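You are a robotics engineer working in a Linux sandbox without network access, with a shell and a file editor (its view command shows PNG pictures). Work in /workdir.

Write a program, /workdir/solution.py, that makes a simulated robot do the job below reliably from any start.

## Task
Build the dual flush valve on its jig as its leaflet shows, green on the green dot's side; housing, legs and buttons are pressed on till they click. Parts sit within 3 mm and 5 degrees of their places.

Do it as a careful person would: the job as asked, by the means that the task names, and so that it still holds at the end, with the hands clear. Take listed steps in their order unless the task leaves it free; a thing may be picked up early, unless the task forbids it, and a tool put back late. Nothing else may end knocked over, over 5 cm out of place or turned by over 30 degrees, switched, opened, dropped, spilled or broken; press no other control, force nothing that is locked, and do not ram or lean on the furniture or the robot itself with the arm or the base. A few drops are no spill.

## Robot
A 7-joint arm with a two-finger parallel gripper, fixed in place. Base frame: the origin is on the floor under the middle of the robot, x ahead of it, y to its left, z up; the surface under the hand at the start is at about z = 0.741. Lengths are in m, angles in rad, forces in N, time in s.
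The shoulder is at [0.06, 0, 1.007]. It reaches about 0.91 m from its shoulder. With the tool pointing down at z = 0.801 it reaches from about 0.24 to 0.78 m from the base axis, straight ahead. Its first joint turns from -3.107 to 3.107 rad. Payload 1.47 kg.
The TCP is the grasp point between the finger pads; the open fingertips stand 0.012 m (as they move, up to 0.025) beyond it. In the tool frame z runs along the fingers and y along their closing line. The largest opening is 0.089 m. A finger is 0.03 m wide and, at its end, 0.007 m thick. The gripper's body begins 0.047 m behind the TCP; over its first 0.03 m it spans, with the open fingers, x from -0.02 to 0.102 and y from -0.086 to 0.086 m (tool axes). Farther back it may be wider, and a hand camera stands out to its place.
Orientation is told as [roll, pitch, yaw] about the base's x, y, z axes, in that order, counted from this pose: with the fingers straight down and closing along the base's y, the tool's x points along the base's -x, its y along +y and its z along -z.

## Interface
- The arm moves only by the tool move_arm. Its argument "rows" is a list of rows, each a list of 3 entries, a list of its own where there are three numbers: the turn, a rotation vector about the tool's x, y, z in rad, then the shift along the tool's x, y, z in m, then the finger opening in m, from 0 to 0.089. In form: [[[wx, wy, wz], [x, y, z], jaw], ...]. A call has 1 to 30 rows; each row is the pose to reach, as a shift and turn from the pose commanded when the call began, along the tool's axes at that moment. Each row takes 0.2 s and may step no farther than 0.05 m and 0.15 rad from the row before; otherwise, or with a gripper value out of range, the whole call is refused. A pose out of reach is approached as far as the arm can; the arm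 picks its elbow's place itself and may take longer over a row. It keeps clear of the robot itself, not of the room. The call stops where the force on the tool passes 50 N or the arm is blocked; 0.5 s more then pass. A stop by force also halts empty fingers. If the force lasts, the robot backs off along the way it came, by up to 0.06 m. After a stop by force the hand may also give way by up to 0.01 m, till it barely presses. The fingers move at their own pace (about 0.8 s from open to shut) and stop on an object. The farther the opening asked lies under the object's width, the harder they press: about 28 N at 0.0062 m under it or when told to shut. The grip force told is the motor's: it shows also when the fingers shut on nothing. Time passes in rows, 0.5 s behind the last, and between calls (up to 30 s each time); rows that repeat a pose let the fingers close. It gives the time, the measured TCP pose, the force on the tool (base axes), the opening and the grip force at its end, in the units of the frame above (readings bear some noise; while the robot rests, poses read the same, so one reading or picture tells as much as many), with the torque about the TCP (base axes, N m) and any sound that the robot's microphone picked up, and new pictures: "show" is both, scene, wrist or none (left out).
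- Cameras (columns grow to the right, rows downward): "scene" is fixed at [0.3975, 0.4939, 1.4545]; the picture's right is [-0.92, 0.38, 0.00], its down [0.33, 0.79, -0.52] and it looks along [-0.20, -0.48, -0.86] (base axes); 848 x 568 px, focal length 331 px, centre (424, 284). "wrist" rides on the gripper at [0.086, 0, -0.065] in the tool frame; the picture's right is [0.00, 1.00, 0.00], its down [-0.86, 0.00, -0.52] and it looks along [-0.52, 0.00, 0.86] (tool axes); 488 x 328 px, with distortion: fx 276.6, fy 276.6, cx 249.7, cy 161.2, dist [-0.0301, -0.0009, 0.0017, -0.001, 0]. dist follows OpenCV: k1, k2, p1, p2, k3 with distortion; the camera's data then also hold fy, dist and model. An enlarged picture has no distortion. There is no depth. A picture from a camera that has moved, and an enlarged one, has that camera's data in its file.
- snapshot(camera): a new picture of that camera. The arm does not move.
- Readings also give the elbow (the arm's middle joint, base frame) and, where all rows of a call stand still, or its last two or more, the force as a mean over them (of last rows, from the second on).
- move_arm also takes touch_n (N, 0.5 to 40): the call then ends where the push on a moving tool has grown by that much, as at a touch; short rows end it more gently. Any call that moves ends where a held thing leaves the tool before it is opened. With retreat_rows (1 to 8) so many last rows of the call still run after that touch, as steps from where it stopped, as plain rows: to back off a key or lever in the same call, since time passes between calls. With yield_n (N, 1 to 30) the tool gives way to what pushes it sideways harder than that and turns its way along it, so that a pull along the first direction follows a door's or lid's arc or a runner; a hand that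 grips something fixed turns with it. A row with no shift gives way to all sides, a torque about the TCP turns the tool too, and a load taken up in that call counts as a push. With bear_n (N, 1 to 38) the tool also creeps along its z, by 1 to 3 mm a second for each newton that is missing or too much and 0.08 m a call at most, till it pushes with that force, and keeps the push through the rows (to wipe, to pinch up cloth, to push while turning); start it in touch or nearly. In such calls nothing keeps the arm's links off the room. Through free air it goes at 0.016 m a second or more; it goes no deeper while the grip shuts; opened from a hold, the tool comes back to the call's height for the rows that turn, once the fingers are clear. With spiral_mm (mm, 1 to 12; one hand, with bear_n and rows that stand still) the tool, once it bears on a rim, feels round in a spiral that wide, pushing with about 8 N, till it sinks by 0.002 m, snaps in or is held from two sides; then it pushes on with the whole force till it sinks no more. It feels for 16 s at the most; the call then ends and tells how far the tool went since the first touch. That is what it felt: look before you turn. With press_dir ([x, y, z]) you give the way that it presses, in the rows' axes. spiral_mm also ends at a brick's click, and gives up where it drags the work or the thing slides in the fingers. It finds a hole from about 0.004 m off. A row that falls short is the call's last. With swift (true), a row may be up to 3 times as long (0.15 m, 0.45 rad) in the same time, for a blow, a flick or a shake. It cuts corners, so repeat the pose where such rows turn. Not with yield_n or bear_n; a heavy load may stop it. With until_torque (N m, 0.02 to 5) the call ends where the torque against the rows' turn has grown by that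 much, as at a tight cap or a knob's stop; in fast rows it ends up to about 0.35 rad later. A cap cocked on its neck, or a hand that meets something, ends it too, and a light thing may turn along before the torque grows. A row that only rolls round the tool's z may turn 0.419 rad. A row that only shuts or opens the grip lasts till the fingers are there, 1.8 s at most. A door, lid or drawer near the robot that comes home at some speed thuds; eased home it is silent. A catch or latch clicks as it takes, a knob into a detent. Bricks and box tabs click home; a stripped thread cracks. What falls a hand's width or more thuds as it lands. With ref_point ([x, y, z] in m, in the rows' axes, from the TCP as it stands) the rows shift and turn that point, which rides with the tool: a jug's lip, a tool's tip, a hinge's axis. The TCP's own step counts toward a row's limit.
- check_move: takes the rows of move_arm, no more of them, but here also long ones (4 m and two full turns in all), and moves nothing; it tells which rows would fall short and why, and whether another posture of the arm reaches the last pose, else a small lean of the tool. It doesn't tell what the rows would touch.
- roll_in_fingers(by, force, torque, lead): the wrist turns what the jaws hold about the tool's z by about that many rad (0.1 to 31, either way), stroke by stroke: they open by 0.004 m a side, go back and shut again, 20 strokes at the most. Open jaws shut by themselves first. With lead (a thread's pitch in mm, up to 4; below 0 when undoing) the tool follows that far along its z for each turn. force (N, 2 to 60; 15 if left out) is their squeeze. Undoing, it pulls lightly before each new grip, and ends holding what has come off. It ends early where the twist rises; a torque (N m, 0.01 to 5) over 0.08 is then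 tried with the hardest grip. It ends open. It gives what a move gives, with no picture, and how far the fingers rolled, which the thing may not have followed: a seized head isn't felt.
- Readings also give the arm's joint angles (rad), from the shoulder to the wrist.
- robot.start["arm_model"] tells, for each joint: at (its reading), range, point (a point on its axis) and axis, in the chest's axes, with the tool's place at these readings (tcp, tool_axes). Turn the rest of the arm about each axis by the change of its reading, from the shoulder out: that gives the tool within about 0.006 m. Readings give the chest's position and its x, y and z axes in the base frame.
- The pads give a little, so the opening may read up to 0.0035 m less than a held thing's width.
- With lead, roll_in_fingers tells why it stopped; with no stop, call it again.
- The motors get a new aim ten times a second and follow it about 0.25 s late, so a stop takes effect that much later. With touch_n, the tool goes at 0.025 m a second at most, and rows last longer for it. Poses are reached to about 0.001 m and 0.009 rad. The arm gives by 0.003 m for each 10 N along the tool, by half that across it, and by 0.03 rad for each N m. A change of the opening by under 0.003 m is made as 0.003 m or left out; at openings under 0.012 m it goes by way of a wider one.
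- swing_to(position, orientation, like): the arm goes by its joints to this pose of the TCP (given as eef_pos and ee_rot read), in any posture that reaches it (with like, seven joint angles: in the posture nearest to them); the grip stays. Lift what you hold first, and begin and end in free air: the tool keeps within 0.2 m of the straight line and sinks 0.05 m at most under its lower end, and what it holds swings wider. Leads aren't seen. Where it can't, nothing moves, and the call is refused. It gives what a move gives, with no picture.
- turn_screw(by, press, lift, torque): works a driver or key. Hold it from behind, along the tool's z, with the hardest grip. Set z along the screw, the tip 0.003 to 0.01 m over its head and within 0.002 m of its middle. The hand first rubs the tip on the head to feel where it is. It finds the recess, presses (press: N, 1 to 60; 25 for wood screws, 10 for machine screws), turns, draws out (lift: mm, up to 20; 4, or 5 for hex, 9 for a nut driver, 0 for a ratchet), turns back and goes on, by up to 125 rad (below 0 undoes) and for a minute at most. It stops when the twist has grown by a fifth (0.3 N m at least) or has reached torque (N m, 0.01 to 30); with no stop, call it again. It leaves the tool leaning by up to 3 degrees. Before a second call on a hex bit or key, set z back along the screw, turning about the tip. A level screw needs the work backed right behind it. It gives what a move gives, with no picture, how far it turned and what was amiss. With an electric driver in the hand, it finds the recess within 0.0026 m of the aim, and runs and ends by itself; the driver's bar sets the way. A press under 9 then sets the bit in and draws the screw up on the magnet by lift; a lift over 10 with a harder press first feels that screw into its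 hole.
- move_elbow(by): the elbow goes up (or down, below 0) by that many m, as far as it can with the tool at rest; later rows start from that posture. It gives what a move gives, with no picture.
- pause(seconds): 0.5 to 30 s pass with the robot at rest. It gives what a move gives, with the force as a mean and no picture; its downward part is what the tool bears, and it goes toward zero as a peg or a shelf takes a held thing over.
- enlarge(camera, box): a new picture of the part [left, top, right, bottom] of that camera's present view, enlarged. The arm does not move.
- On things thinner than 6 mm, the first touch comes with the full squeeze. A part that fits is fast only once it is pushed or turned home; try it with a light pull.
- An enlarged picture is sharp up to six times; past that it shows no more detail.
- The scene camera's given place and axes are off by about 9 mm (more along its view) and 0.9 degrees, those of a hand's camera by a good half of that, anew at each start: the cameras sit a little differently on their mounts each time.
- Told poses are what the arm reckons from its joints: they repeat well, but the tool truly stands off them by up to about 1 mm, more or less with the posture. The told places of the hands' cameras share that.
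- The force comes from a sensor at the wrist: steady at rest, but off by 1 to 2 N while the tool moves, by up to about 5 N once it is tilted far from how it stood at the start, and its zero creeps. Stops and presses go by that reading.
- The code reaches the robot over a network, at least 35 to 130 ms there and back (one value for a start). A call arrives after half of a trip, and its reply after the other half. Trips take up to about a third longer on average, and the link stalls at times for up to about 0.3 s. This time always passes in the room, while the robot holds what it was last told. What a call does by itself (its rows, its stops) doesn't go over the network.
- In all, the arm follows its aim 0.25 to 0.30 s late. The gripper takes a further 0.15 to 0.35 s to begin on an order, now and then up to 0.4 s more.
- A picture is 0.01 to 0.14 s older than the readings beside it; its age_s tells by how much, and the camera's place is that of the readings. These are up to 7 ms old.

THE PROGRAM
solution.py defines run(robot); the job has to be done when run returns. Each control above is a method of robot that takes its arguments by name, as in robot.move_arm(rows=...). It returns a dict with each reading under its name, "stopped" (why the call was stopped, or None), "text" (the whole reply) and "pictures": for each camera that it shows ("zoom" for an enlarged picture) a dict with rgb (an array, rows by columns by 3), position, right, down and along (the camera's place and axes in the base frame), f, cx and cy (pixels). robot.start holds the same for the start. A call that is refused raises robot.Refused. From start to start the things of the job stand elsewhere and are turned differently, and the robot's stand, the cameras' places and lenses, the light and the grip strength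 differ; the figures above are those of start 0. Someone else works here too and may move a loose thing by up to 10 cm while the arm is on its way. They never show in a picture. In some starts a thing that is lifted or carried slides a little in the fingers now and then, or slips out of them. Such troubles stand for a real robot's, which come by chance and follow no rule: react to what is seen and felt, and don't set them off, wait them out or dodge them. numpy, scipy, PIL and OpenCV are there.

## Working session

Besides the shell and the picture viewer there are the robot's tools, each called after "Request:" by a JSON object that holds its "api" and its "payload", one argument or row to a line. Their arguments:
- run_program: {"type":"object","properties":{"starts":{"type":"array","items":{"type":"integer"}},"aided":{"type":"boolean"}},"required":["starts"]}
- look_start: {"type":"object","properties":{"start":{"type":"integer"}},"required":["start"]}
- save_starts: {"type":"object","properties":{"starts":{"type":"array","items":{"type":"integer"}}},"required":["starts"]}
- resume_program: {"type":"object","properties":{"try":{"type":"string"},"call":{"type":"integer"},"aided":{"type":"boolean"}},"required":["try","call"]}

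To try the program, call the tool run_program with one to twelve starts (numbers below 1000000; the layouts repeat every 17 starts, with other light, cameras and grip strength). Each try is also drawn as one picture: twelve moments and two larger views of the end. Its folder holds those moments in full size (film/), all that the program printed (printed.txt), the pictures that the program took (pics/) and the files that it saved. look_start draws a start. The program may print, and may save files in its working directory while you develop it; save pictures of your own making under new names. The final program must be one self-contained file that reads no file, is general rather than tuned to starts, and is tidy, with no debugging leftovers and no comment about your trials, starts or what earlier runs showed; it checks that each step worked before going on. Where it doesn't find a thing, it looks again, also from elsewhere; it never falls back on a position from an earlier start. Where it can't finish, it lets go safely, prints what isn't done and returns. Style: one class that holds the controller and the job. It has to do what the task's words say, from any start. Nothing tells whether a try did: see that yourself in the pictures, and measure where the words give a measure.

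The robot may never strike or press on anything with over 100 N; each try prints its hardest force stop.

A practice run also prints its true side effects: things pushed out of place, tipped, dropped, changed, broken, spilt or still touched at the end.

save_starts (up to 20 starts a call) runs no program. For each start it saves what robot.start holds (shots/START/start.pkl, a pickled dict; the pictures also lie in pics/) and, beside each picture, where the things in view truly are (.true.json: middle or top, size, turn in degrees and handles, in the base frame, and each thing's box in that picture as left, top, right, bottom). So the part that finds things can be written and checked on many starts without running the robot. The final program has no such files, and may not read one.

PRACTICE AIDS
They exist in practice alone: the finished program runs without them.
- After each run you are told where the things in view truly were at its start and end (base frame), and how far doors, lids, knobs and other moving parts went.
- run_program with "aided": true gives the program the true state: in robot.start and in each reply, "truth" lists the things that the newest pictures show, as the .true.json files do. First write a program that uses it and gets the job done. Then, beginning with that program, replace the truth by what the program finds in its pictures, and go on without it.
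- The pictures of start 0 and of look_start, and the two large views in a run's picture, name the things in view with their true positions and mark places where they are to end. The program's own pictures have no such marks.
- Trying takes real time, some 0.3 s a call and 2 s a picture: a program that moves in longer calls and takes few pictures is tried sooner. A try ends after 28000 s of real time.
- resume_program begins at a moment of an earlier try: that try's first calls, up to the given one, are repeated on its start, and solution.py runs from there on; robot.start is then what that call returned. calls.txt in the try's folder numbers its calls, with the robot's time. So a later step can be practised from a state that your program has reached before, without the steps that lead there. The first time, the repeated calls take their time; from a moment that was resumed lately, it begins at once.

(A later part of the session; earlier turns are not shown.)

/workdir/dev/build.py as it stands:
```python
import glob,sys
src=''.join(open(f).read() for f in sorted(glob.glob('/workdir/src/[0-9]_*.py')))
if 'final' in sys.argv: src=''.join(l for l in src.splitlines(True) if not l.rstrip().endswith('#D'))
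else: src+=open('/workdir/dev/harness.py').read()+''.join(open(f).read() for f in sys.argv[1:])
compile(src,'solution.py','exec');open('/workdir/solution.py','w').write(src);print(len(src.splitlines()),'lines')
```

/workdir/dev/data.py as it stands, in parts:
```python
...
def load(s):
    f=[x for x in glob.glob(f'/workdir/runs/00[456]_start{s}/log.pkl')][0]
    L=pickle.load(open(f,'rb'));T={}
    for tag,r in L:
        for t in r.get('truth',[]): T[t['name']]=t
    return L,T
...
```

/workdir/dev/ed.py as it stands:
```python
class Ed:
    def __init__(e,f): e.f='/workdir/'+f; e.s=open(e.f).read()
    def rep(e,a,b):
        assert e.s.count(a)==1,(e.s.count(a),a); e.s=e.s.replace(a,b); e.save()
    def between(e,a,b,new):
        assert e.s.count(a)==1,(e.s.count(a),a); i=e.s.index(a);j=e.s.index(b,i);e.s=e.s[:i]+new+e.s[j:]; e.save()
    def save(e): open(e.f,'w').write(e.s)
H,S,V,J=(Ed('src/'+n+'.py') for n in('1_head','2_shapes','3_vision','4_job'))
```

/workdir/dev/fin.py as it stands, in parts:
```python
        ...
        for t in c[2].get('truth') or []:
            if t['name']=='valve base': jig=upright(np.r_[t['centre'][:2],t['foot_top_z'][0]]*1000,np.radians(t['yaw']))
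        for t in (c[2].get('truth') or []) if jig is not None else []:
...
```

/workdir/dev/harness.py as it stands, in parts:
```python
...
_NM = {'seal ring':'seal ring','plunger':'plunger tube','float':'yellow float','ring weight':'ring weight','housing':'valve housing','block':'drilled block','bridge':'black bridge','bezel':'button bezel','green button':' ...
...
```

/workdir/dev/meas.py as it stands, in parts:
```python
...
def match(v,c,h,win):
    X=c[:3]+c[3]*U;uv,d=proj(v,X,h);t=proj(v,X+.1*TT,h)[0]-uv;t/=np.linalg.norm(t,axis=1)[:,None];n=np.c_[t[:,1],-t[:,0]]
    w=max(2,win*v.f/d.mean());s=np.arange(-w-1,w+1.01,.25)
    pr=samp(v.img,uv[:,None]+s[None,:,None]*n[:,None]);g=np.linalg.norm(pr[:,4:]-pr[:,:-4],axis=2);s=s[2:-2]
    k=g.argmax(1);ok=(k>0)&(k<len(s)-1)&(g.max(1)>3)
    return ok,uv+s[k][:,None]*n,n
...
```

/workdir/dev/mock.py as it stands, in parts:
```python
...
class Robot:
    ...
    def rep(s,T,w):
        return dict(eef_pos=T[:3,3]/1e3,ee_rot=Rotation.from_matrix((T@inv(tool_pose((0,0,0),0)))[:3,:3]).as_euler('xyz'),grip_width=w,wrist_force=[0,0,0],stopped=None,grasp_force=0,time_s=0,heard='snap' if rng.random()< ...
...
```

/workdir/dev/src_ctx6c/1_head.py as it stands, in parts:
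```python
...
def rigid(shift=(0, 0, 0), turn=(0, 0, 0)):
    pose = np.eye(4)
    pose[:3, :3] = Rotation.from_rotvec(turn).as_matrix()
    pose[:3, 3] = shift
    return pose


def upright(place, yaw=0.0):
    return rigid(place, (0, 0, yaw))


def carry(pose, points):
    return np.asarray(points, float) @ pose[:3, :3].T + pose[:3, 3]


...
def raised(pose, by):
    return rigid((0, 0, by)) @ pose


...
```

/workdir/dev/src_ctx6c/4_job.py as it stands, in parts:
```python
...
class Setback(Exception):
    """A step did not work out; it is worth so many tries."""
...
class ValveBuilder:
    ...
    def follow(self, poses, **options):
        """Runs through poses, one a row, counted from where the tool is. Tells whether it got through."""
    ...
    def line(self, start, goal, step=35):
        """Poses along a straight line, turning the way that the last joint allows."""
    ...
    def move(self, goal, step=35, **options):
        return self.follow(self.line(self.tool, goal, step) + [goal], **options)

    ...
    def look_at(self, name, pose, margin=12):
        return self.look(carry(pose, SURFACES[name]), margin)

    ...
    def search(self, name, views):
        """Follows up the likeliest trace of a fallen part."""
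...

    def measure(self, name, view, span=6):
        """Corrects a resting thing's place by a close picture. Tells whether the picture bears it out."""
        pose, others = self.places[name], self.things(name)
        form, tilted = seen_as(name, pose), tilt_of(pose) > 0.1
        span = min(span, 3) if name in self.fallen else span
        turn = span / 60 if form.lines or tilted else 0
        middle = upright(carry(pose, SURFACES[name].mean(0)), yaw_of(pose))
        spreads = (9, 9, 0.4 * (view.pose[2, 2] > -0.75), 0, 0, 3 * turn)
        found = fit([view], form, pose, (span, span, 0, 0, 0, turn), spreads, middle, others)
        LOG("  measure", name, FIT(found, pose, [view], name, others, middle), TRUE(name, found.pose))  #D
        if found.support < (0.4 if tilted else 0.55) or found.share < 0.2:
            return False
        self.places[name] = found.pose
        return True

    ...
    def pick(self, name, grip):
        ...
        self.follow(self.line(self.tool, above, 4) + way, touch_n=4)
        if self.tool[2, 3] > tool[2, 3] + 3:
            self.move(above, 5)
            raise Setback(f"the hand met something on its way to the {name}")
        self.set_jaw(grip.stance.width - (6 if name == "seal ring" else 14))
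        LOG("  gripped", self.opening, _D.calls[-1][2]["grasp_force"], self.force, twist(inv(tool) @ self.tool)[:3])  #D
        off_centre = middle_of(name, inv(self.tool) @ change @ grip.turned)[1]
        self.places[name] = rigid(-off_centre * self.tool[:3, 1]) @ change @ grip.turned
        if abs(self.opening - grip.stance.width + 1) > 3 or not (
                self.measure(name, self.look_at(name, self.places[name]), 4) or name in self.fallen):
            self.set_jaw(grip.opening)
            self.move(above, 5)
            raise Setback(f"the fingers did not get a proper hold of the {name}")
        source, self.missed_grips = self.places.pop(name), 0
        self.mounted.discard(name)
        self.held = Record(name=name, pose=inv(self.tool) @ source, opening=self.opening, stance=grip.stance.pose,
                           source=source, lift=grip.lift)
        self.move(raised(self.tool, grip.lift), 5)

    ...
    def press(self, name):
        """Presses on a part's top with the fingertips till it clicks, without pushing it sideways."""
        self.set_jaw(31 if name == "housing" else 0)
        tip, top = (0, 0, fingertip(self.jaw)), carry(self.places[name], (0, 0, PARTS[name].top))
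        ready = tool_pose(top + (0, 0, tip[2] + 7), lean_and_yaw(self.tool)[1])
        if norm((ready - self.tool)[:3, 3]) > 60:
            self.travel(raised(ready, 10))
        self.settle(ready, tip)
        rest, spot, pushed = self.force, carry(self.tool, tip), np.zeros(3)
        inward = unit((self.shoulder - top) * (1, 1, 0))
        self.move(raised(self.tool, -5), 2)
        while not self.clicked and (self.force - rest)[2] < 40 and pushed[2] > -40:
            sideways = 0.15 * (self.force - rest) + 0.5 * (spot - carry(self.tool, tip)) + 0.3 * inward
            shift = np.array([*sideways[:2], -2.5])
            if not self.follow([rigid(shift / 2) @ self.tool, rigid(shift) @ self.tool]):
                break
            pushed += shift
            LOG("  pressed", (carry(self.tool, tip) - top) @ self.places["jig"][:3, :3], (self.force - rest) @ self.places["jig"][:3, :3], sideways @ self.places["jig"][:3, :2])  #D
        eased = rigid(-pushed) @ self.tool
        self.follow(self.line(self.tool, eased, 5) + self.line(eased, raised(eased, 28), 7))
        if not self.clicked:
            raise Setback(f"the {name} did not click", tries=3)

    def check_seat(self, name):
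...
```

```bash
cd /workdir/dev; for s in 100 106; do grep -B4 "SETBACK the fingers" ../runs/019_start$s/log.txt | cut -c1-150; done; grep -B17 -A20 "SETBACK the housing" ../runs/019_start106/log.txt | cut -c1-110; grep -h -B3 "SETBACK.*slipped" ../runs/019_start*/log.txt | cut -c1-160
```

```text
191    route 0 0 0 0.25 [32, 18]
194   measure second leg s0.75 v0.86 d(0.11 -0.57 0.00|-0 0 -0) T(-0.1 0.3 -0.4 tilt 0)
196   gripped 14.00 28.30 [0.2 -0.4 0.1] [0.22 -1.04 0.14]
197   measure second leg s0.55 v0.72 d(0.44 0.78 -0.00|0 -0 -0) T(-1.2 -0.2 -0.4 tilt 1)
199 SETBACK the fingers did not get a proper hold of the second leg
136    route 20 0 0 0.25 [6, 19]
138   measure first leg s0.76 v0.86 d(-0.25 -0.57 0.00|0 -0 -0) T(0.4 -0.4 0.1 tilt 0)
140   gripped 14.00 27.80 [-0.3 0.4 0.3] [0.54 0.57 -1. ]
141   measure first leg s0.53 v0.71 d(-0.35 0.41 -0.00|0 0 -0) T(0.0 0.7 0.1 tilt 1)
143 SETBACK the fingers did not get a proper hold of the first leg
100   gripped 56.20 28.10 [-0.5 -0.1 0.3] [0.15 -0.36 0.14]
101   measure housing s0.70 v0.93 d(0.12 0.23 0.00|0 0 -0) T(-0.4 -0.1 0.6 tilt 0)
102   seat plan [0.05 3.14 10.9 ]
102    route 0 0 0 0.39 [8, 25]
102    route 0 0 0 0.69 [25, 31]
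105   in hand s0.75 v0.93 d(-0.15 -0.15 0.61|-1 -3 0) 0.75 0.75 T(0.1 -0.2 0.3 tilt 0)
106   measure plunger s0.00 v0.00 d(0.00 0.00 0.00|0 -0 0) T(0.6 0.1 0.6 tilt 0)
110     STOP stopped in row 3: the force on the tool changed by as much as was asked; the commanded pose now l
110   lowered (0, 0) [-0.15 -0.28 0.2 ] [-0.08 0.12 1.81] T(0.6 0.1 -1.4 tilt 0)
113   measure housing s0.71 v0.74 d(-0.71 0.06 0.00|0 -0 0) T(-0.1 0.7 -1.4 tilt 0)
117   pressed [0.44 0.04 1.37] [0.27 -0.3 2.4 ] [-0.01 -0.1 ]
118   pressed [0.58 0.23 1.27] [0.04 -1.07 6.5 ] [0.07 -0.27]
119   pressed [0.52 0.3 1.27] [0.93 -1.74 9.6 ] [-0.04 -0.48]
120   pressed [0.52 0.35 1.17] [0.84 -2.37 14.1 ] [0.13 -0.62]
121   pressed [0.6 0.51 1.07] [1.02 -3.44 17.5 ] [0.11 -0.74]
122   pressed [0.83 0.08 -0.43] [0.57 -2.22 18.7 ] [0.1 -0.98]
123     STOP stopped in row 2: the held thing left the tool; the commanded pose is now the measured one
124 SETBACK the housing did not click
124 == housing 1
128   pressed [0.17 0.32 1.37] [0.68 -0.88 3.8 ] [-0.11 -0.27]
129   pressed [0.16 0.23 1.27] [0.33 -0.79 6.2 ] [0.12 -0.67]
130   pressed [0.14 0.25 1.27] [0.02 -1.49 10.6 ] [0.07 -0.61]
131   pressed [0.21 0.46 1.17] [0.26 -2.78 14.1 ] [0.03 -0.73]
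132   pressed [0.25 0.23 1.07] [0.53 -3.35 18.4 ] [0.03 -1.02]
133   pressed [0.22 0.02 0.97] [0.32 -3.28 21.1 ] [0.05 -0.99]
134     SOUND heard snap
134   pressed [0.48 -1.06 0.27] [0.69 -4.71 24.4 ] [0.04 -0.88]
136   measure housing s0.80 v0.65 d(0.69 -0.14 -0.00|0 0 0) T(0.4 0.1 0.6 tilt 0)
136 == first leg 0
136   grip plan [1.38 -0. -1.58 21.58 0. 14. 0. 0. 0. 0. ]
136    route 20 0 0 0.25 [6, 19]
138   measure first leg s0.76 v0.86 d(-0.25 -0.57 0.00|0 -0 -0) T(0.4 -0.4 0.1 tilt 0)
140   gripped 14.00 27.80 [-0.3 0.4 0.3] [0.54 0.57 -1. ]
141   measure first leg s0.53 v0.71 d(-0.35 0.41 -0.00|0 0 -0) T(0.0 0.7 0.1 tilt 1)
143 SETBACK the fingers did not get a proper hold of the first leg
143 == first leg 1
143   grip plan [1.38 -0. 1.56 21.56 0. 14. 0. 0. 0. 0. ]
143    route 0 0 0 0.23 [18, 18]
52    route 0 0 0 0.83 [25, 33]
53     STOP stopped in row 16: the held thing left the tool; the commanded pose is now the measured one
53     SOUND heard thud
54 SETBACK the plunger slipped out of the fingers
--
71    route 0 0 0 0.44 [9, 25]
71    route 0 0 0 0.72 [25, 31]
72     STOP stopped in row 8: the held thing left the tool; the commanded pose is now the measured one
73 SETBACK the float slipped out of the fingers
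```

```bash
cd /workdir/dev; python3 - <<'E'
import pickle,glob,re,collections,numpy as np
C=pickle.load(open('../runs/019_start106/log.pkl','rb'))['calls']
for n in list(range(119,126))+[132,133,134]:
    r=C[n][2];print(n,r['grip_width'],r['grasp_force'],r['wrist_force'],r['eef_pos'],r['time_s'])
good=collections.defaultdict(list);bad=[];hp=[]
for f in glob.glob('../runs/01[2-9]*/log.txt'):
    prev=''
    for l in open(f):
        m=re.search(r'measure (.*) s(\d\.\d+) v(\d\.\d+).*T\((\S+) (\S+) (\S+) tilt (\d+)',l)
        if m and float(m[3])>=.2:
            e=np.hypot(float(m[4]),float(m[5]))
            if e<2.5 and int(m[7])<5: good[m[1].split()[-1],'g' if 'gripped' in prev else 'o'].append(float(m[2]))
            elif e>4: bad.append((m[1],float(m[2]),round(e)))
        if 'left the tool' in l and 'pressed' in prev: hp.append(f)
        prev=l
for k,v in sorted(good.items()): print(k,len(v),sorted(v)[:4],np.median(v))
print(bad);print(hp)
E
```

```text
119 0.0312 1.0 [-0.9, -1.8, 9.5] [0.3735, 0.3856, 0.881] 225.8
120 0.0312 1.1 [-1.4, -2.2, 14.0] [0.3735, 0.3856, 0.8809] 226.8
121 0.0316 2.1 [-2.0, -3.1, 17.4] [0.3737, 0.3857, 0.8808] 227.9
122 0.0398 3.2 [-1.5, -1.9, 18.6] [0.3736, 0.3852, 0.8793] 229.5
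123 0.0308 0.8 [-0.5, -0.4, 1.0] [0.372, 0.3841, 0.8811] 230.8
124 0.0308 0.0 [-0.4, 0.2, -0.3] [0.3746, 0.3873, 0.9239] 233.3
125 0.0308 0.0 [-0.4, 0.0, 0.0] [0.3745, 0.3873, 0.9236] 234.5
132 0.0316 1.7 [-1.9, -2.7, 18.2] [0.3731, 0.3857, 0.8808] 242.9
133 0.0316 2.8 [-2.0, -2.5, 20.9] [0.3729, 0.3855, 0.8807] 243.9
134 0.0273 3.2 [-2.7, -3.8, 24.2] [0.3725, 0.3845, 0.88] 246.1
('bezel', 'g') 44 [0.68, 0.71, 0.72, 0.72] 0.765
('bezel', 'o') 114 [0.67, 0.69, 0.7, 0.7] 0.8
('bridge', 'g') 32 [0.76, 0.77, 0.78, 0.79] 0.855
('bridge', 'o') 128 [0.68, 0.68, 0.69, 0.7] 0.86
('button', 'g') 74 [0.76, 0.79, 0.8, 0.82] 0.9
('button', 'o') 144 [0.76, 0.79, 0.8, 0.8] 0.92
('float', 'g') 35 [0.6, 0.71, 0.77, 0.78] 0.92
('float', 'o') 62 [0.67, 0.81, 0.82, 0.85] 0.93
('housing', 'g') 36 [0.65, 0.65, 0.65, 0.66] 0.76
('housing', 'o') 81 [0.61, 0.67, 0.68, 0.7] 0.82
('jig', 'o') 107 [0.68, 0.69, 0.7, 0.7] 0.83
('leg', 'g') 70 [0.53, 0.55, 0.56, 0.57] 0.72
('leg', 'o') 178 [0.69, 0.7, 0.71, 0.71] 0.82
('plunger', 'g') 37 [0.59, 0.65, 0.68, 0.71] 0.81
('plunger', 'o') 119 [0.39, 0.51, 0.65, 0.67] 0.84
('ring', 'g') 36 [0.59, 0.59, 0.61, 0.65] 0.69
('ring', 'o') 62 [0.79, 0.8, 0.81, 0.81] 0.88
('rod', 'g') 65 [0.73, 0.76, 0.76, 0.76] 0.88
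('rod', 'o') 106 [0.61, 0.62, 0.73, 0.75] 0.88
('weight', 'g') 35 [0.89, 0.9, 0.91, 0.91] 0.94
('weight', 'o') 59 [0.82, 0.82, 0.84, 0.85] 0.91
[('seal ring', 0.18, 67), ('float', 0.19, 96), ('green rod', 0.33, 6), ('float', 0.2, 72), ('ring weight', 0.49, 5), ('bridge', 0.22, 70), ('seal ring', 0.19, 63), ('blue button', 0.26, 368), ('blue button', 0.38, 338), ('blue button', 0.26, 366), ('blue button', 0.27, 342), ('green button', 0.2, 53), ('green rod', 0.58, 5), ('float', 0.2, 71), ('bezel', 0.2, 86), ('bezel', 0.8, 4)]
['../runs/017_start33/log.txt', '../runs/012_start13/log.txt', '../runs/016_start32/log.txt', '../runs/019_start106/log.txt', '../runs/013_start7/log.txt', '../runs/017_start20/log.txt', '../runs/015_start1/log.txt', '../runs/012_start16/log.txt']
```

```bash
cd /workdir/dev; cat > pr.py <<'E'
# press statistics: per run, for each press the last forces (and openings for the housing)
import pickle,glob,re,sys,numpy as np
for d in sorted(sum((glob.glob(f'/workdir/runs/{a}*') for a in sys.argv[1:]),[])):
    try: C=pickle.load(open(d+'/log.pkl','rb'))['calls']
    except Exception: continue
    o=[];P=[];cur='';g=0
    for l in open(d+'/log.txt'):
        w=l.split()
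        if len(w)<2: continue
        if w[1]=='gripped': g=w[3]
        if w[1]=='pressed': P.append((int(w[0]),float(re.findall(r'\[([^\]]*)\]',l)[1].split()[2])))
        if w[1] in('==','END'):
            if P: o.append('H '+' '.join('%.0f/%.0f'%(f,C[n][2]['grip_width']*1e3) for n,f in P[-4:]) if cur=='housing' else '%s%.0f'%(cur.split()[-1][0],max(f for n,f in P)))
            P=[];cur=' '.join(w[2:-1])
    print(d[14:],g,'|',' | '.join(o))
E
python3 pr.py 012 013 015 016 017 019
```

```text
012_start0 27.50 | H 9/31 12/31 17/32 18/24 | l21 | l18 | b31
012_start12 27.50 | H 4/31 10/31 13/31 17/32 | l10 | l15 | b30 | b26
012_start13 28.00 | H 16/32 20/32 22/32 25/36 | l13 | l24 | b16
012_start16 27.80 | H 9/31 12/32 16/32 17/39 | l13 | l16 | b31 | b18
012_start4 27.60 | H 10/31 14/32 18/32 20/32 | l16 | l22
012_start9 28.20 | l14 | l16 | b41 | b40 | b40 | b42 | b40 | b42 | b41 | b43
013_start1 27.70 | 
013_start10 27.90 | 
013_start11 27.60 | 
013_start2 27.10 | 
013_start5 27.60 | H 11/31 15/31 18/31 22/32
013_start7 27.30 | H 15/31 17/32 21/32 21/40 | l19 | l13
015_start1 27.90 | H 12/31 15/32 19/32 19/43 | l22 | l21 | b24 | b23
015_start10 27.70 | H 14/31 17/32 22/32 28/28 | l18 | l27 | b25 | b13
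015_start11 28.00 | l22
015_start14 28.00 | 
015_start2 28.00 | H 8/31 12/32 14/32 18/32 | l21 | l20 | b26 | b16
015_start7 27.50 | H 12/32 15/32 17/32 23/28 | l17 | l14 | b40 | b42 | b40 | b40
016_start20 27.70 | H 10/31 14/32 17/32 20/31 | l24 | l20 | b40 | b42 | b42 | b42 | b42 | b40 | b41 | b44 | b40
016_start21 27.80 | H 8/31 11/31 16/32 17/32 | l27 | l22
016_start22 27.80 | H 6/31 9/31 13/31 15/31 | l19 | l20 | b40 | b42 | b41 | b41 | b40 | b44 | b43 | b40 | b43
016_start23 27.80 | H 7/31 11/31 14/31 17/32
016_start25 27.70 | H 10/32 11/32 14/32 18/29 | l24 | l16 | b18 | b19
016_start32 27.90 | H 17/31 21/32 24/32 24/40 | l13 | l14
017_start20 28.20 | H 8/31 12/32 16/32 17/27 | l24 | l22 | b25 | b20
017_start22 27.60 | H 7/30 9/30 14/31 15/31 | l18 | l21 | b25 | b26
017_start23 28.00 | H 6/31 11/31 14/32 18/32 | l25 | l12 | b43 | b42 | b44 | b13 | b18
017_start25 28.10 | H 6/32 8/32 11/32 14/32 | l22 | l15 | b19 | b19
017_start32 27.60 | H 16/31 20/32 24/32 28/28 | l13 | l14 | b22 | b19
017_start33 28.50 | H 10/31 15/32 18/32 22/32 | l27 | l27 | b44 | b44 | b44 | b18 | b20
019_start100 28.00 | H 14/32 18/32 24/26 22/28 | l20 | l14 | b26 | b25
019_start105 27.80 | H 6/32 9/32 14/32 15/32 | l17 | l11 | b19 | b17
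019_start106 27.70 | H 10/31 14/31 18/32 19/40 | H 14/31 18/32 21/32 24/27 | l22 | l21 | b20 | b20
```

```bash
cd /workdir/dev; python3 - <<'E'
from ed import *
J.rep("def measure(self, name, view, span=6):","def measure(self, name, view, span=6, shaded=False):")
J.rep("if found.support < (0.4 if tilted else 0.55) or","if found.support < (0.4 if tilted or shaded else 0.52) or")
J.rep("""        if abs(self.opening - grip.stance.width + 1) > 3 or not (
                self.measure(name, self.look_at(name, self.places[name]), 4) or name in self.fallen):
""","""        seen = self.measure(name, self.look_at(name, self.places[name]), 4, shaded=True)
        if abs(self.opening - grip.stance.width + 1) > 3 or not (seen or name in self.fallen):
""")
J.rep("""        eased = rigid(-pushed) @ self.tool
        self.follow(self.line(self.tool, eased, 5) + self.line(eased, raised(eased, 28), 7))
        if not self.clicked:
            raise Setback(f"the {name} did not click", tries=3)
""","""        self.move(rigid(-pushed) @ self.tool, 5)
        self.move(raised(ready, 24), 7)
        if not self.clicked:
            raise Setback(f"the {name} did not click", tries=3 if "button" in name else 6)
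""")
E
python3 build.py; timeout 300 python3 mock.py | tail -3
```

```text
1794 lines
SETBACK; the green button did not click
SETBACK; Not mounted: green button, blue button
calls 321
```

Request:
{"api": "run_program", "payload": {
  "starts": [44,45,46,47,48,50],
  "aided": true
}}

```text
start 44: the program ran to its end; ended at 565 s after 318 calls; force stops 0; side effects: none; picture: runs/020_start44/film.png
truly, at the start (base frame, m): seal ring middle [0.45, 0.293, 0.741], turned -172.0 degrees; plunger tube middle [0.237, 0.488, 0.779], turned 115.0 degrees; yellow float middle [0.207, 0.374, 0.752], turned 141.0 degrees; ring weight middle [0.203, 0.549, 0.743], turned -6.0 degrees; black bridge middle [0.314, 0.261, 0.745], turned -53.0 degrees; green push rod middle [0.584, 0.29, 0.778], turned -87.0 degrees; blue push rod middle [0.587, 0.244, 0.778], turned -87.0 degrees; button bezel middle [0.36, 0.128, 0.743], turned -61.0 degrees; valve housing middle [0.066, 0.546, 0.769], turned 110.0 degrees; bridge leg middle [0.579, 0.381, 0.805], turned -87.0 degrees; bridge leg middle [0.582, 0.336, 0.805], turned -87.0 degrees; large flush button middle [0.454, 0.121, 0.749], turned 8.0 degrees; small flush button middle [0.416, 0.198, 0.749], turned -34.0 degrees; bench vice screw bar middle [0.625, 0.412, 0.903], turned to 0.0 degrees (shut 0.0, open 200.0); valve base middle [0.352, 0.392, 0.777], turned -50.0 degrees; drilled block middle [0.583, 0.313, 0.748], turned -87.0 degrees
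truly, at the end (base frame, m): plunger tube middle [0.352, 0.392, 0.827], turned 87.0 degrees; black bridge middle [0.352, 0.392, 0.89], turned -50.0 degrees; button bezel middle [0.352, 0.393, 0.904], turned -51.0 degrees; valve housing middle [0.352, 0.392, 0.809], turned 57.0 degrees; bridge leg middle [0.324, 0.425, 0.84], turned 160.0 degrees; bridge leg middle [0.379, 0.359, 0.84], turned -80.0 degrees; large flush button middle [0.341, 0.406, 0.917], turned -148.0 degrees; small flush button middle [0.363, 0.378, 0.917], turned -17.0 degrees; valve base middle [0.352, 0.392, 0.777], turned -50.0 degrees; bench vice screw bar middle [0.625, 0.412, 0.903], turned to 0.0 degrees (shut 0.0, open 200.0); leaflet middle [0.386, 0.645, 0.869], turned -50.0 degrees; bench vice jaw middle [0.683, 0.46, 0.927], slid to 0.0 (shut 0.0, open 0.08); drilled block middle [0.583, 0.312, 0.748], turned -87.0 degrees
truly, parts that move: bench vice screw bar turns from 0 (shut) to 200 (open) degrees: 0 at the start, 0 to 0 on the way, 0 at the end; bench vice jaw slides from 0 (shut) to 80 (open) mm: 0 at the start, 0 to 0 on the way, 0 at the end; brown spares box right front ear turns from 90 (shut) to 0 (open) degrees: -0 at the start, -0 to -0 on the way, -0 at the end; brown spares box right side turns from 90 (shut) to 0 (open) degrees: -0 at the start, -0 to -0 on the way, -0 at the end
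The valve is built.

start 45: the program ran to its end; ended at 592 s after 324 calls; force stops 0; side effects: none; picture: runs/020_start45/film.png
truly, at the start (base frame, m): seal ring middle [0.342, 0.58, 0.749], turned 173.0 degrees; plunger tube middle [0.24, 0.497, 0.787], turned 132.0 degrees; yellow float middle [0.139, 0.512, 0.76], turned -35.0 degrees; ring weight middle [0.262, 0.405, 0.751], turned 140.0 degrees; black bridge middle [0.58, 0.087, 0.753], turned 159.0 degrees; green push rod middle [0.58, 0.285, 0.786], turned -73.0 degrees; blue push rod middle [0.593, 0.241, 0.786], turned -73.0 degrees; button bezel middle [0.373, 0.304, 0.751], turned 120.0 degrees; valve housing middle [0.194, 0.681, 0.777], turned 171.0 degrees; bridge leg middle [0.553, 0.373, 0.813], turned -73.0 degrees; bridge leg middle [0.566, 0.329, 0.813], turned -73.0 degrees; large flush button middle [0.47, 0.286, 0.757], turned -82.0 degrees; small flush button middle [0.767, 0.375, 0.757], turned 52.0 degrees; drilled block middle [0.573, 0.307, 0.756], turned -73.0 degrees; valve base middle [0.439, 0.449, 0.785], turned -50.0 degrees; bench vice screw bar middle [0.712, 0.469, 0.911], turned to 0.0 degrees (shut 0.0, open 200.0)
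truly, at the end (base frame, m): black bridge middle [0.439, 0.449, 0.898], turned -50.0 degrees; button bezel middle [0.438, 0.45, 0.912], turned -50.0 degrees; valve housing middle [0.439, 0.449, 0.817], turned 125.0 degrees; bridge leg middle [0.411, 0.482, 0.848], turned 115.0 degrees; bridge leg middle [0.466, 0.416, 0.848], turned -66.0 degrees; large flush button middle [0.427, 0.463, 0.925], turned 106.0 degrees; small flush button middle [0.451, 0.435, 0.925], turned -31.0 degrees; valve base middle [0.439, 0.449, 0.785], turned -50.0 degrees; bench vice screw bar middle [0.712, 0.469, 0.911], turned to 0.0 degrees (shut 0.0, open 200.0); leaflet middle [0.51, 0.679, 0.877], turned -52.0 degrees; drilled block middle [0.573, 0.307, 0.756], turned -73.0 degrees; bench vice jaw middle [0.77, 0.517, 0.935], slid to 0.0 (shut 0.0, open 0.08)
truly, parts that move: bench vice screw bar turns from 0 (shut) to 200 (open) degrees: 0 at the start, 0 to 0 on the way, 0 at the end; bench vice jaw slides from 0 (shut) to 80 (open) mm: 0 at the start, 0 to 0 on the way, 0 at the end; brown spares box right side turns from 90 (shut) to 0 (open) degrees: -0 at the start, -0 to -0 on the way, -0 at the end; brown spares box right front ear turns from 90 (shut) to 0 (open) degrees: -0 at the start, -0 to -0 on the way, -0 at the end; brown spares box inner wall turns from 90 (shut) to 0 (open) degrees: 0 at the start, 0 to 0 on the way, 0 at the end; brown spares box front wall turns from 90 (shut) to 0 (open) degrees: -0 at the start, -0 to -0 on the way, -0 at the end
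The valve is built.

start 46: the program ran to its end; ended at 710 s after 407 calls; force stops 0; side effects: none; picture: runs/020_start46/film.png
truly, at the start (base frame, m): seal ring middle [0.273, 0.529, 0.738], turned 65.0 degrees; plunger tube middle [0.282, 0.27, 0.776], turned -61.0 degrees; yellow float middle [0.183, 0.528, 0.749], turned 74.0 degrees; ring weight middle [0.199, 0.342, 0.74], turned 110.0 degrees; black bridge middle [0.776, 0.286, 0.742], turned -4.0 degrees; green push rod middle [0.552, 0.259, 0.775], turned -73.0 degrees; blue push rod middle [0.565, 0.215, 0.775], turned -73.0 degrees; button bezel middle [0.331, 0.198, 0.74], turned 41.0 degrees; valve housing middle [0.119, 0.425, 0.766], turned -163.0 degrees; bridge leg middle [0.526, 0.347, 0.802], turned -73.0 degrees; bridge leg middle [0.539, 0.303, 0.802], turned -73.0 degrees; large flush button middle [0.653, 0.4, 0.746], turned -26.0 degrees; small flush button middle [0.214, 0.411, 0.746], turned -110.0 degrees; valve base middle [0.373, 0.382, 0.774], turned -41.0 degrees; leaflet middle [0.391, 0.635, 0.867], turned -40.0 degrees; brown spares box right side middle [0.014, 0.642, 0.735], turned to -0.0 degrees (shut 90.0, open 0.0)
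truly, at the end (base frame, m): black bridge middle [0.373, 0.383, 0.887], turned -41.0 degrees; button bezel middle [0.372, 0.384, 0.901], turned -42.0 degrees; valve housing middle [0.373, 0.382, 0.806], turned 170.0 degrees; bridge leg middle [0.341, 0.41, 0.837], turned 127.0 degrees; bridge leg middle [0.405, 0.354, 0.837], turned -56.0 degrees; large flush button middle [0.36, 0.395, 0.914], turned -163.0 degrees; small flush button middle [0.388, 0.371, 0.914], turned -127.0 degrees; valve base middle [0.373, 0.382, 0.774], turned -41.0 degrees; bench vice screw bar middle [0.64, 0.445, 0.9], turned to 0.0 degrees (shut 0.0, open 200.0); leaflet middle [0.391, 0.635, 0.867], turned -40.0 degrees; drilled block middle [0.545, 0.281, 0.745], turned -73.0 degrees; bench vice jaw middle [0.689, 0.502, 0.924], slid to 0.0 (shut 0.0, open 0.08)
truly, parts that move: brown spares box right side turns from 90 (shut) to 0 (open) degrees: -0 at the start, -0 to -0 on the way, -0 at the end; bench vice screw bar turns from 0 (shut) to 200 (open) degrees: 0 at the start, 0 to 0 on the way, 0 at the end; bench vice jaw slides from 0 (shut) to 80 (open) mm: 0 at the start, 0 to 0 on the way, 0 at the end; brown spares box right back ear turns from 90 (shut) to 0 (open) degrees: 0 at the start, 0 to 0 on the way, 0 at the end; press tool start button slides from 0 (shut) to 4 (open) mm: -0 at the start, -0 to -0 on the way, -0 at the end
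the bridge slipped out of the fingers
the bezel slipped out of the fingers
the green button does not seem to sit right
The valve is built.

start 47: the program ran to its end; ended at 639 s after 355 calls; force stops 0; side effects: none; picture: runs/020_start47/film.png
truly, at the start (base frame, m): seal ring middle [0.155, 0.642, 0.749], turned 176.0 degrees; plunger tube middle [0.342, 0.646, 0.787], turned -12.0 degrees; yellow float middle [0.297, 0.385, 0.76], turned -78.0 degrees; ring weight middle [0.147, 0.489, 0.751], turned -86.0 degrees; black bridge middle [0.675, 0.481, 0.753], turned -22.0 degrees; green push rod middle [0.679, 0.369, 0.786], turned -41.0 degrees; blue push rod middle [0.714, 0.339, 0.786], turned -41.0 degrees; button bezel middle [0.585, 0.255, 0.751], turned -156.0 degrees; valve housing middle [0.258, 0.515, 0.777], turned -28.0 degrees; bridge leg middle [0.61, 0.43, 0.813], turned -41.0 degrees; bridge leg middle [0.644, 0.399, 0.813], turned -41.0 degrees; large flush button middle [0.455, 0.325, 0.757], turned 20.0 degrees; small flush button middle [0.327, 0.446, 0.757], turned 160.0 degrees
truly, at the end (base frame, m): plunger tube middle [0.437, 0.493, 0.835], turned -35.0 degrees; black bridge middle [0.436, 0.494, 0.898], turned -39.0 degrees; button bezel middle [0.436, 0.495, 0.912], turned -38.0 degrees; valve housing middle [0.436, 0.493, 0.817], turned -51.0 degrees; bridge leg middle [0.403, 0.52, 0.848], turned -6.0 degrees; bridge leg middle [0.47, 0.466, 0.848], turned -53.0 degrees; large flush button middle [0.423, 0.505, 0.925], turned -145.0 degrees; small flush button middle [0.451, 0.483, 0.925], turned 47.0 degrees; valve base middle [0.436, 0.493, 0.785], turned -39.0 degrees; bench vice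 screw bar middle [0.701, 0.566, 0.911], turned to 0.0 degrees (shut 0.0, open 200.0); leaflet middle [0.446, 0.753, 0.878], turned -39.0 degrees; bench vice jaw middle [0.747, 0.625, 0.935], slid to 0.0 (shut 0.0, open 0.08); drilled block middle [0.662, 0.384, 0.756], turned -41.0 degrees
truly, parts that move: bench vice screw bar turns from 0 (shut) to 200 (open) degrees: 0 at the start, 0 to 0 on the way, 0 at the end; bench vice jaw slides from 0 (shut) to 80 (open) mm: 0 at the start, 0 to 0 on the way, 0 at the end; brown spares box right side turns from 90 (shut) to 0 (open) degrees: -0 at the start, -0 to -0 on the way, -0 at the end; brown spares box right back ear turns from 90 (shut) to 0 (open) degrees: 0 at the start, 0 to 0 on the way, 0 at the end
the bridge slipped out of the fingers
The valve is built.

start 48: the program ran to its end; ended at 971 s after 451 calls; force stops 0; side effects: none; picture: runs/020_start48/film.png
truly, at the start (base frame, m): seal ring middle [0.339, 0.282, 0.747], turned -93.0 degrees; plunger tube middle [0.176, 0.5, 0.786], turned 106.0 degrees; yellow float middle [0.249, 0.367, 0.758], turned 95.0 degrees; ring weight middle [0.216, 0.439, 0.749], turned -59.0 degrees; black bridge middle [0.612, 0.095, 0.751], turned 121.0 degrees; green push rod middle [0.563, 0.285, 0.784], turned -46.0 degrees; blue push rod middle [0.596, 0.252, 0.784], turned -46.0 degrees; button bezel middle [0.622, 0.387, 0.749], turned -54.0 degrees; valve housing middle [0.093, 0.57, 0.775], turned 119.0 degrees; bridge leg middle [0.499, 0.351, 0.811], turned -46.0 degrees; bridge leg middle [0.531, 0.318, 0.811], turned -46.0 degrees; large flush button middle [0.368, 0.222, 0.755], turned 77.0 degrees; small flush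 button middle [0.451, 0.152, 0.755], turned 110.0 degrees; valve insert middle [0.699, 0.034, 0.766], turned -45.0 degrees; valve insert middle [0.738, -0.004, 0.766], turned -45.0 degrees; flow meter middle [0.739, 0.074, 0.784], turned -45.0 degrees
truly, at the end (base frame, m): black bridge middle [0.406, 0.416, 0.896], turned -45.0 degrees; button bezel middle [0.406, 0.417, 0.911], turned -45.0 degrees; valve housing middle [0.405, 0.415, 0.816], turned 72.0 degrees; bridge leg middle [0.375, 0.445, 0.846], turned -45.0 degrees; large flush button middle [0.21, 0.025, 0.059], turned 49.0 degrees; small flush button middle [0.451, 0.152, 0.755], turned 110.0 degrees; leaflet middle [0.454, 0.635, 0.876], turned -48.0 degrees; valve base middle [0.405, 0.415, 0.783], turned -45.0 degrees; brown spares box right back ear middle [0.127, 0.761, 0.744], turned to 0.0 degrees (shut 90.0, open 0.0); brown spares box right lid wing middle [0.181, 0.83, 0.744], turned to 0.0 degrees (shut 90.0, open 0.0); brown spares box right side middle [0.065, 0.698, 0.744], turned to -0.0 degrees (shut 90.0, open 0.0); bench vice jaw middle [0.729, 0.514, 0.933], slid to 0.0 (shut 0.0, open 0.08); brown spares box right front ear middle [0.0, 0.633, 0.744], turned to -0.0 degrees (shut 90.0, open 0.0)
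truly, parts that move: bench vice screw bar turns from 0 (shut) to 200 (open) degrees: 0 at the start, 0 to 0 on the way, 0 at the end; bench vice jaw slides from 0 (shut) to 80 (open) mm: 0 at the start, 0 to 0 on the way, 0 at the end; brown spares box right side turns from 90 (shut) to 0 (open) degrees: -0 at the start, -0 to -0 on the way, -0 at the end; brown spares box right front ear turns from 90 (shut) to 0 (open) degrees: -0 at the start, -0 to -0 on the way, -0 at the end; brown spares box right back ear turns from 90 (shut) to 0 (open) degrees: 0 at the start, 0 to 0 on the way, 0 at the end; brown spares box right lid wing turns from 90 (shut) to 0 (open) degrees: 0 at the start, 0 to 0 on the way, 0 at the end; brown spares box lid turns from 90 (shut) to 0 (open) degrees: -0 at the start, -0 to -0 on the way, -0 at the end
the housing is no longer where it was
the green button slipped out of the fingers
the green button is nowhere to be seen
the green button is nowhere to be seen
Not mounted: green button, blue button

start 50: the program ran to its end; ended at 577 s after 312 calls; force stops 0; side effects: none; picture: runs/020_start50/film.png
truly, at the start (base frame, m): seal ring middle [0.35, 0.185, 0.749], turned -52.0 degrees; plunger tube middle [0.051, 0.472, 0.788], turned -79.0 degrees; yellow float middle [0.306, 0.516, 0.76], turned 55.0 degrees; ring weight middle [0.296, 0.409, 0.751], turned -43.0 degrees; black bridge middle [0.697, 0.122, 0.753], turned 148.0 degrees; green push rod middle [0.635, 0.303, 0.787], turned -75.0 degrees; blue push rod middle [0.647, 0.259, 0.787], turned -75.0 degrees; button bezel middle [0.433, 0.141, 0.752], turned -156.0 degrees; valve housing middle [0.246, 0.314, 0.778], turned -23.0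 degrees; bridge leg middle [0.611, 0.392, 0.813], turned -75.0 degrees; bridge leg middle [0.623, 0.347, 0.813], turned -75.0 degrees; large flush button middle [0.578, 0.084, 0.757], turned 74.0 degrees; small flush button middle [0.277, 0.2, 0.757], turned -55.0 degrees; valve base middle [0.402, 0.352, 0.785], turned -48.0 degrees; valve insert middle [0.671, -0.047, 0.768], turned -48.0 degrees; flow meter middle [0.713, -0.01, 0.787], turned -48.0 degrees
truly, at the end (base frame, m): plunger tube middle [0.402, 0.353, 0.836], turned -124.0 degrees; black bridge middle [0.402, 0.353, 0.898], turned -48.0 degrees; button bezel middle [0.402, 0.354, 0.913], turned -47.0 degrees; valve housing middle [0.402, 0.352, 0.818], turned -37.0 degrees; bridge leg middle [0.373, 0.384, 0.848], turned 26.0 degrees; bridge leg middle [0.43, 0.32, 0.848], turned -18.0 degrees; large flush button middle [0.39, 0.367, 0.925], turned 105.0 degrees; small flush button middle [0.414, 0.34, 0.925], turned 125.0 degrees; valve base middle [0.402, 0.352, 0.785], turned -48.0 degrees; bench vice screw bar middle [0.675, 0.38, 0.911], turned to 0.0 degrees (shut 0.0, open 200.0); leaflet middle [0.448, 0.598, 0.878], turned -44.0 degrees; bench vice jaw middle [0.731, 0.43, 0.935], slid to 0.0 (shut 0.0, open 0.08); drilled block middle [0.629, 0.325, 0.757], turned -75.0 degrees
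truly, parts that move: bench vice screw bar turns from 0 (shut) to 200 (open) degrees: 0 at the start, 0 to 0 on the way, 0 at the end; bench vice jaw slides from 0 (shut) to 80 (open) mm: 0 at the start, 0 to 0 on the way, 0 at the end; brown spares box right front ear turns from 90 (shut) to 0 (open) degrees: -0 at the start, -0 to -0 on the way, -0 at the end; brown spares box right side turns from 90 (shut) to 0 (open) degrees: -0 at the start, -0 to -0 on the way, -0 at the end; brown spares box inner wall turns from 90 (shut) to 0 (open) degrees: 0 at the start, 0 to 0 on the way, 0 at the end; brown spares box right back ear turns from 90 (shut) to 0 (open) degrees: 0 at the start, 0 to 0 on the way, 0 at the end
The valve is built.
```

```bash
cd /workdir/dev; grep -B8 -A3 "SETBACK the green button slipped" ../runs/020_start48/log.txt | cut -c1-150; grep -B6 -A4 "sit right" ../runs/020_start46/log.txt | cut -c1-150; python3 - <<'E'
import core,pickle,re
from core import *
C=pickle.load(open('../runs/020_start48/log.pkl','rb'))['calls']
J=inv(upright((405,415,743),np.radians(-45)))
n=[i for i,c in enumerate(C) if 'left the tool' in str(c[2].get('stopped'))][-1]
for k in (n-1,n,n+1,n+2): r=C[k][2];print(k,carry(J,np.array(r['eef_pos'])*1e3).round(),r['time_s'],r.get('heard'),r['stopped'],len(C[k][1].get('rows',[])))
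print(carry(J,(368,222,755)),carry(J,(210,25,59)))
E
```

```text
291   measure green button s0.97 v1.00 d(0.31 -0.80 -0.00|-0 0 -0) T(0.5 0.3 -0.2 tilt 0)
293   gripped 26.70 27.80 [0. -0.2 0.2] [0.19 0.36 -0.3 ]
294   measure green button s0.92 v0.88 d(0.30 0.40 0.00|0 -0 -0) T(0.4 -0.4 -0.2 tilt 0)
295   seat plan [-1.75 0. 11.66]
295    route 0 0 0 1.30 [8, 25]
295    route 0 0 0 0.67 [25, 30]
296     STOP stopped in row 10: the held thing left the tool; the commanded pose is now the measured one
297     SOUND heard thud
297 SETBACK the green button slipped out of the fingers
297 == green button 1
297    route 0 0 0 1.64 [50, 50]
304    elbow [0.81 -0.35 0.41 2.1 0.22 0.82 -0.16] [0.81 -0.35 0.41 2.1 0.22 0.82 -0.16] 1.60 0.00
347     STOP stopped in row 7: the force on the tool changed by as much as was asked; the commanded pose now lies on the row's line, as far along as t
347   lowered (0, 0) [-0.3 -0.26 0.9 ] [-0.4 0.44 9.72] T(2.2 -2.0 -9.3 tilt 0)
349   in hand s0.71 v0.89 d(-0.01 -0.02 -0.47|-0 2 -0) 0.71 0.71 T(1.8 -1.8 0.6 tilt 0)
352     STOP stopped in row 13: the force on the tool changed by as much as was asked; the commanded pose now lies on the row's line, as far along as 
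352   lowered (1.5, 0) [0.04 -0.5 1.3 ] [1.66 1.47 0.6 ] T(0.2 -1.0 -0.3 tilt 0)
355   measure green button s0.39 v1.00 d(-3.02 1.68 0.31|0 0 -0) T(-1.4 2.3 -0.0 tilt 0)
355 SETBACK the green button does not seem to sit right
355 == green button 1
356    elbow [0.7 0.29 0.58 1.81 -0.77 1.48 -0.9 ] [0.7 0.29 0.58 1.81 -0.77 1.48 -0.9 ] 1.00 0.28
356    route 0 0 0 1.16 [11, 50]
360    route 0 0 0 1.64 [50, 50]
295 [ 110. -162.   44.] 555.5 None None 3
296 [  82. -126.  173.] 558.4 None stopped in row 10: the held thing left the tool; the commanded pose is now the measured one 22
297 [  82. -126.  173.] 560.3 thud None 3
298 [-192.  -96.  389.] 565.5 None None 22
[ 110.31 -162.63   12.  ] [ 137.89 -413.66 -684.  ]
```

```bash
cd /workdir/dev; cat > ds.py <<'E'
# where dropped parts came to rest
import core,pickle,re,glob
from core import *
R=[]
for d in sorted(glob.glob('/workdir/runs/01[3-9]*')+glob.glob('/workdir/runs/02*')):
    try: C=pickle.load(open(d+'/log.pkl','rb'))['calls']
    except Exception: continue
    t=[t for c in C for t in c[2].get('truth') or [] if t['name']=='valve base']
    if not t: continue
    t=t[0];J=inv(upright(np.r_[t['centre'][:2],t['foot_top_z'][0]]*1000,np.radians(t['yaw'])))
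    for l in open(d+'/log.txt'):
        m=re.match(r'(\d+) SETBACK the (.*) slipped',l)
        if not m: continue
        n=int(m[1]);name=m[2];p=carry(J,np.array(C[n][2]['eef_pos'])*1e3);e=None
        for c in C[n+1:n+45]:
            for t in c[2].get('truth') or []:
                if c[0]=='enlarge' and t['name']==core._NM[name] and e is None and 'leg' not in name: e=carry(J,np.array(t['centre'])*1e3)
        if 'leg' not in name: R.append((name.split()[-1],p,e,d[14:].replace('_start',':')))
for k in sorted({r[0] for r in R}):
    print(k+':','; '.join('(%d,%d,%d)'%tuple(p)+('>LOST '+d if e is None else '>%d'%norm((e-p)[:2])+('[%d,%d,%d]'%tuple(e) if norm((e-p)[:2])>90 else '')) for n,p,e,d in sorted(R,key=lambda r:r[1][2]) if n==k))
E
python3 ds.py
```

```text
bezel: (84,-154,51)>7; (19,-9,233)>147[88,-140,7]; (-1,1,234)>186[181,42,7]; (0,1,235)>174[111,-133,7]
bridge: (123,-71,130)>1; (366,190,145)>3; (187,125,148)>11; (37,-22,219)>79
button: (-179,-31,51)>1; (146,46,62)>21; (246,-120,62)>11; (114,-89,83)>25; (191,181,90)>96[104,224,10]; (81,-122,141)>111[192,-141,12]; (134,46,161)>133[155,178,14]; (81,-125,172)>293[137,-413,-684]; (36,-159,175)>24; (173,-28,176)>28; (157,60,176)>109[183,166,10]; (157,61,177)>132[182,191,10]; (82,-123,221)>106[102,-19,12]; (83,147,227)>145[13,274,13]; (47,20,244)>169[140,-121,12]; (73,-73,244)>71
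float: (-141,-111,62)>95[-206,-182,15]; (-134,-97,63)>44; (-253,11,64)>83
housing: (-202,5,84)>79; (-223,-88,86)>82; (-75,-140,154)>1; (-99,-58,222)>45; (-67,-9,224)>672[-735,-81,-712]
plunger: (-146,-25,125)>279[-359,-207,16]; (-127,-95,147)>10; (-60,2,189)>48; (0,1,190)>284[92,-267,-724]; (-94,-2,191)>127[-198,71,16]
ring: (-10,-127,92)>2; (-10,-127,93)>1; (0,0,114)>0; (1,0,136)>85
rod: (193,21,127)>13; (266,-1,127)>43; (193,21,128)>13; (222,44,134)>96[265,130,3]; (172,49,152)>9; (128,65,155)>1; (133,51,176)>25; (117,85,177)>42; (117,85,177)>37; (133,51,177)>27; (67,6,273)>107[148,-65,4]; (79,33,274)>93[134,109,3]; (-17,1,274)>5; (113,-36,274)>52; (113,-38,274)>21; (101,14,276)>51
weight: (36,-121,142)>1; (-18,-40,188)>70; (0,0,190)>0; (0,0,190)>0; (-78,-47,190)>44; (-77,-48,190)>74
```

```bash
cd /workdir/dev; python3 build.py final; cp -r ../src src_ctx6d; cp ../solution.py solution_021.py; grep -n "LOG\|_D\b\|TRUE(\|open(\|truth\|pickle" ../solution.py; awk 'length>120' ../solution.py; grep -n "#" ../solution.py
```

```text
1719 lines
17:# ---------------------------------------------------------------- geometry
95:# ---------------------------------------------------------------- shapes
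189:# Bounds of log(red / green) and log(blue / green) in a white-balanced picture.
326:# ---------------------------------------------------------------- vision
817:# ---------------------------------------------------------------- the job
868:    # ------------------------------------------------------------ moving
943:    # ------------------------------------------------------------ planning
1242:    # ------------------------------------------------------------ looking
1447:    # ------------------------------------------------------------ handling
```

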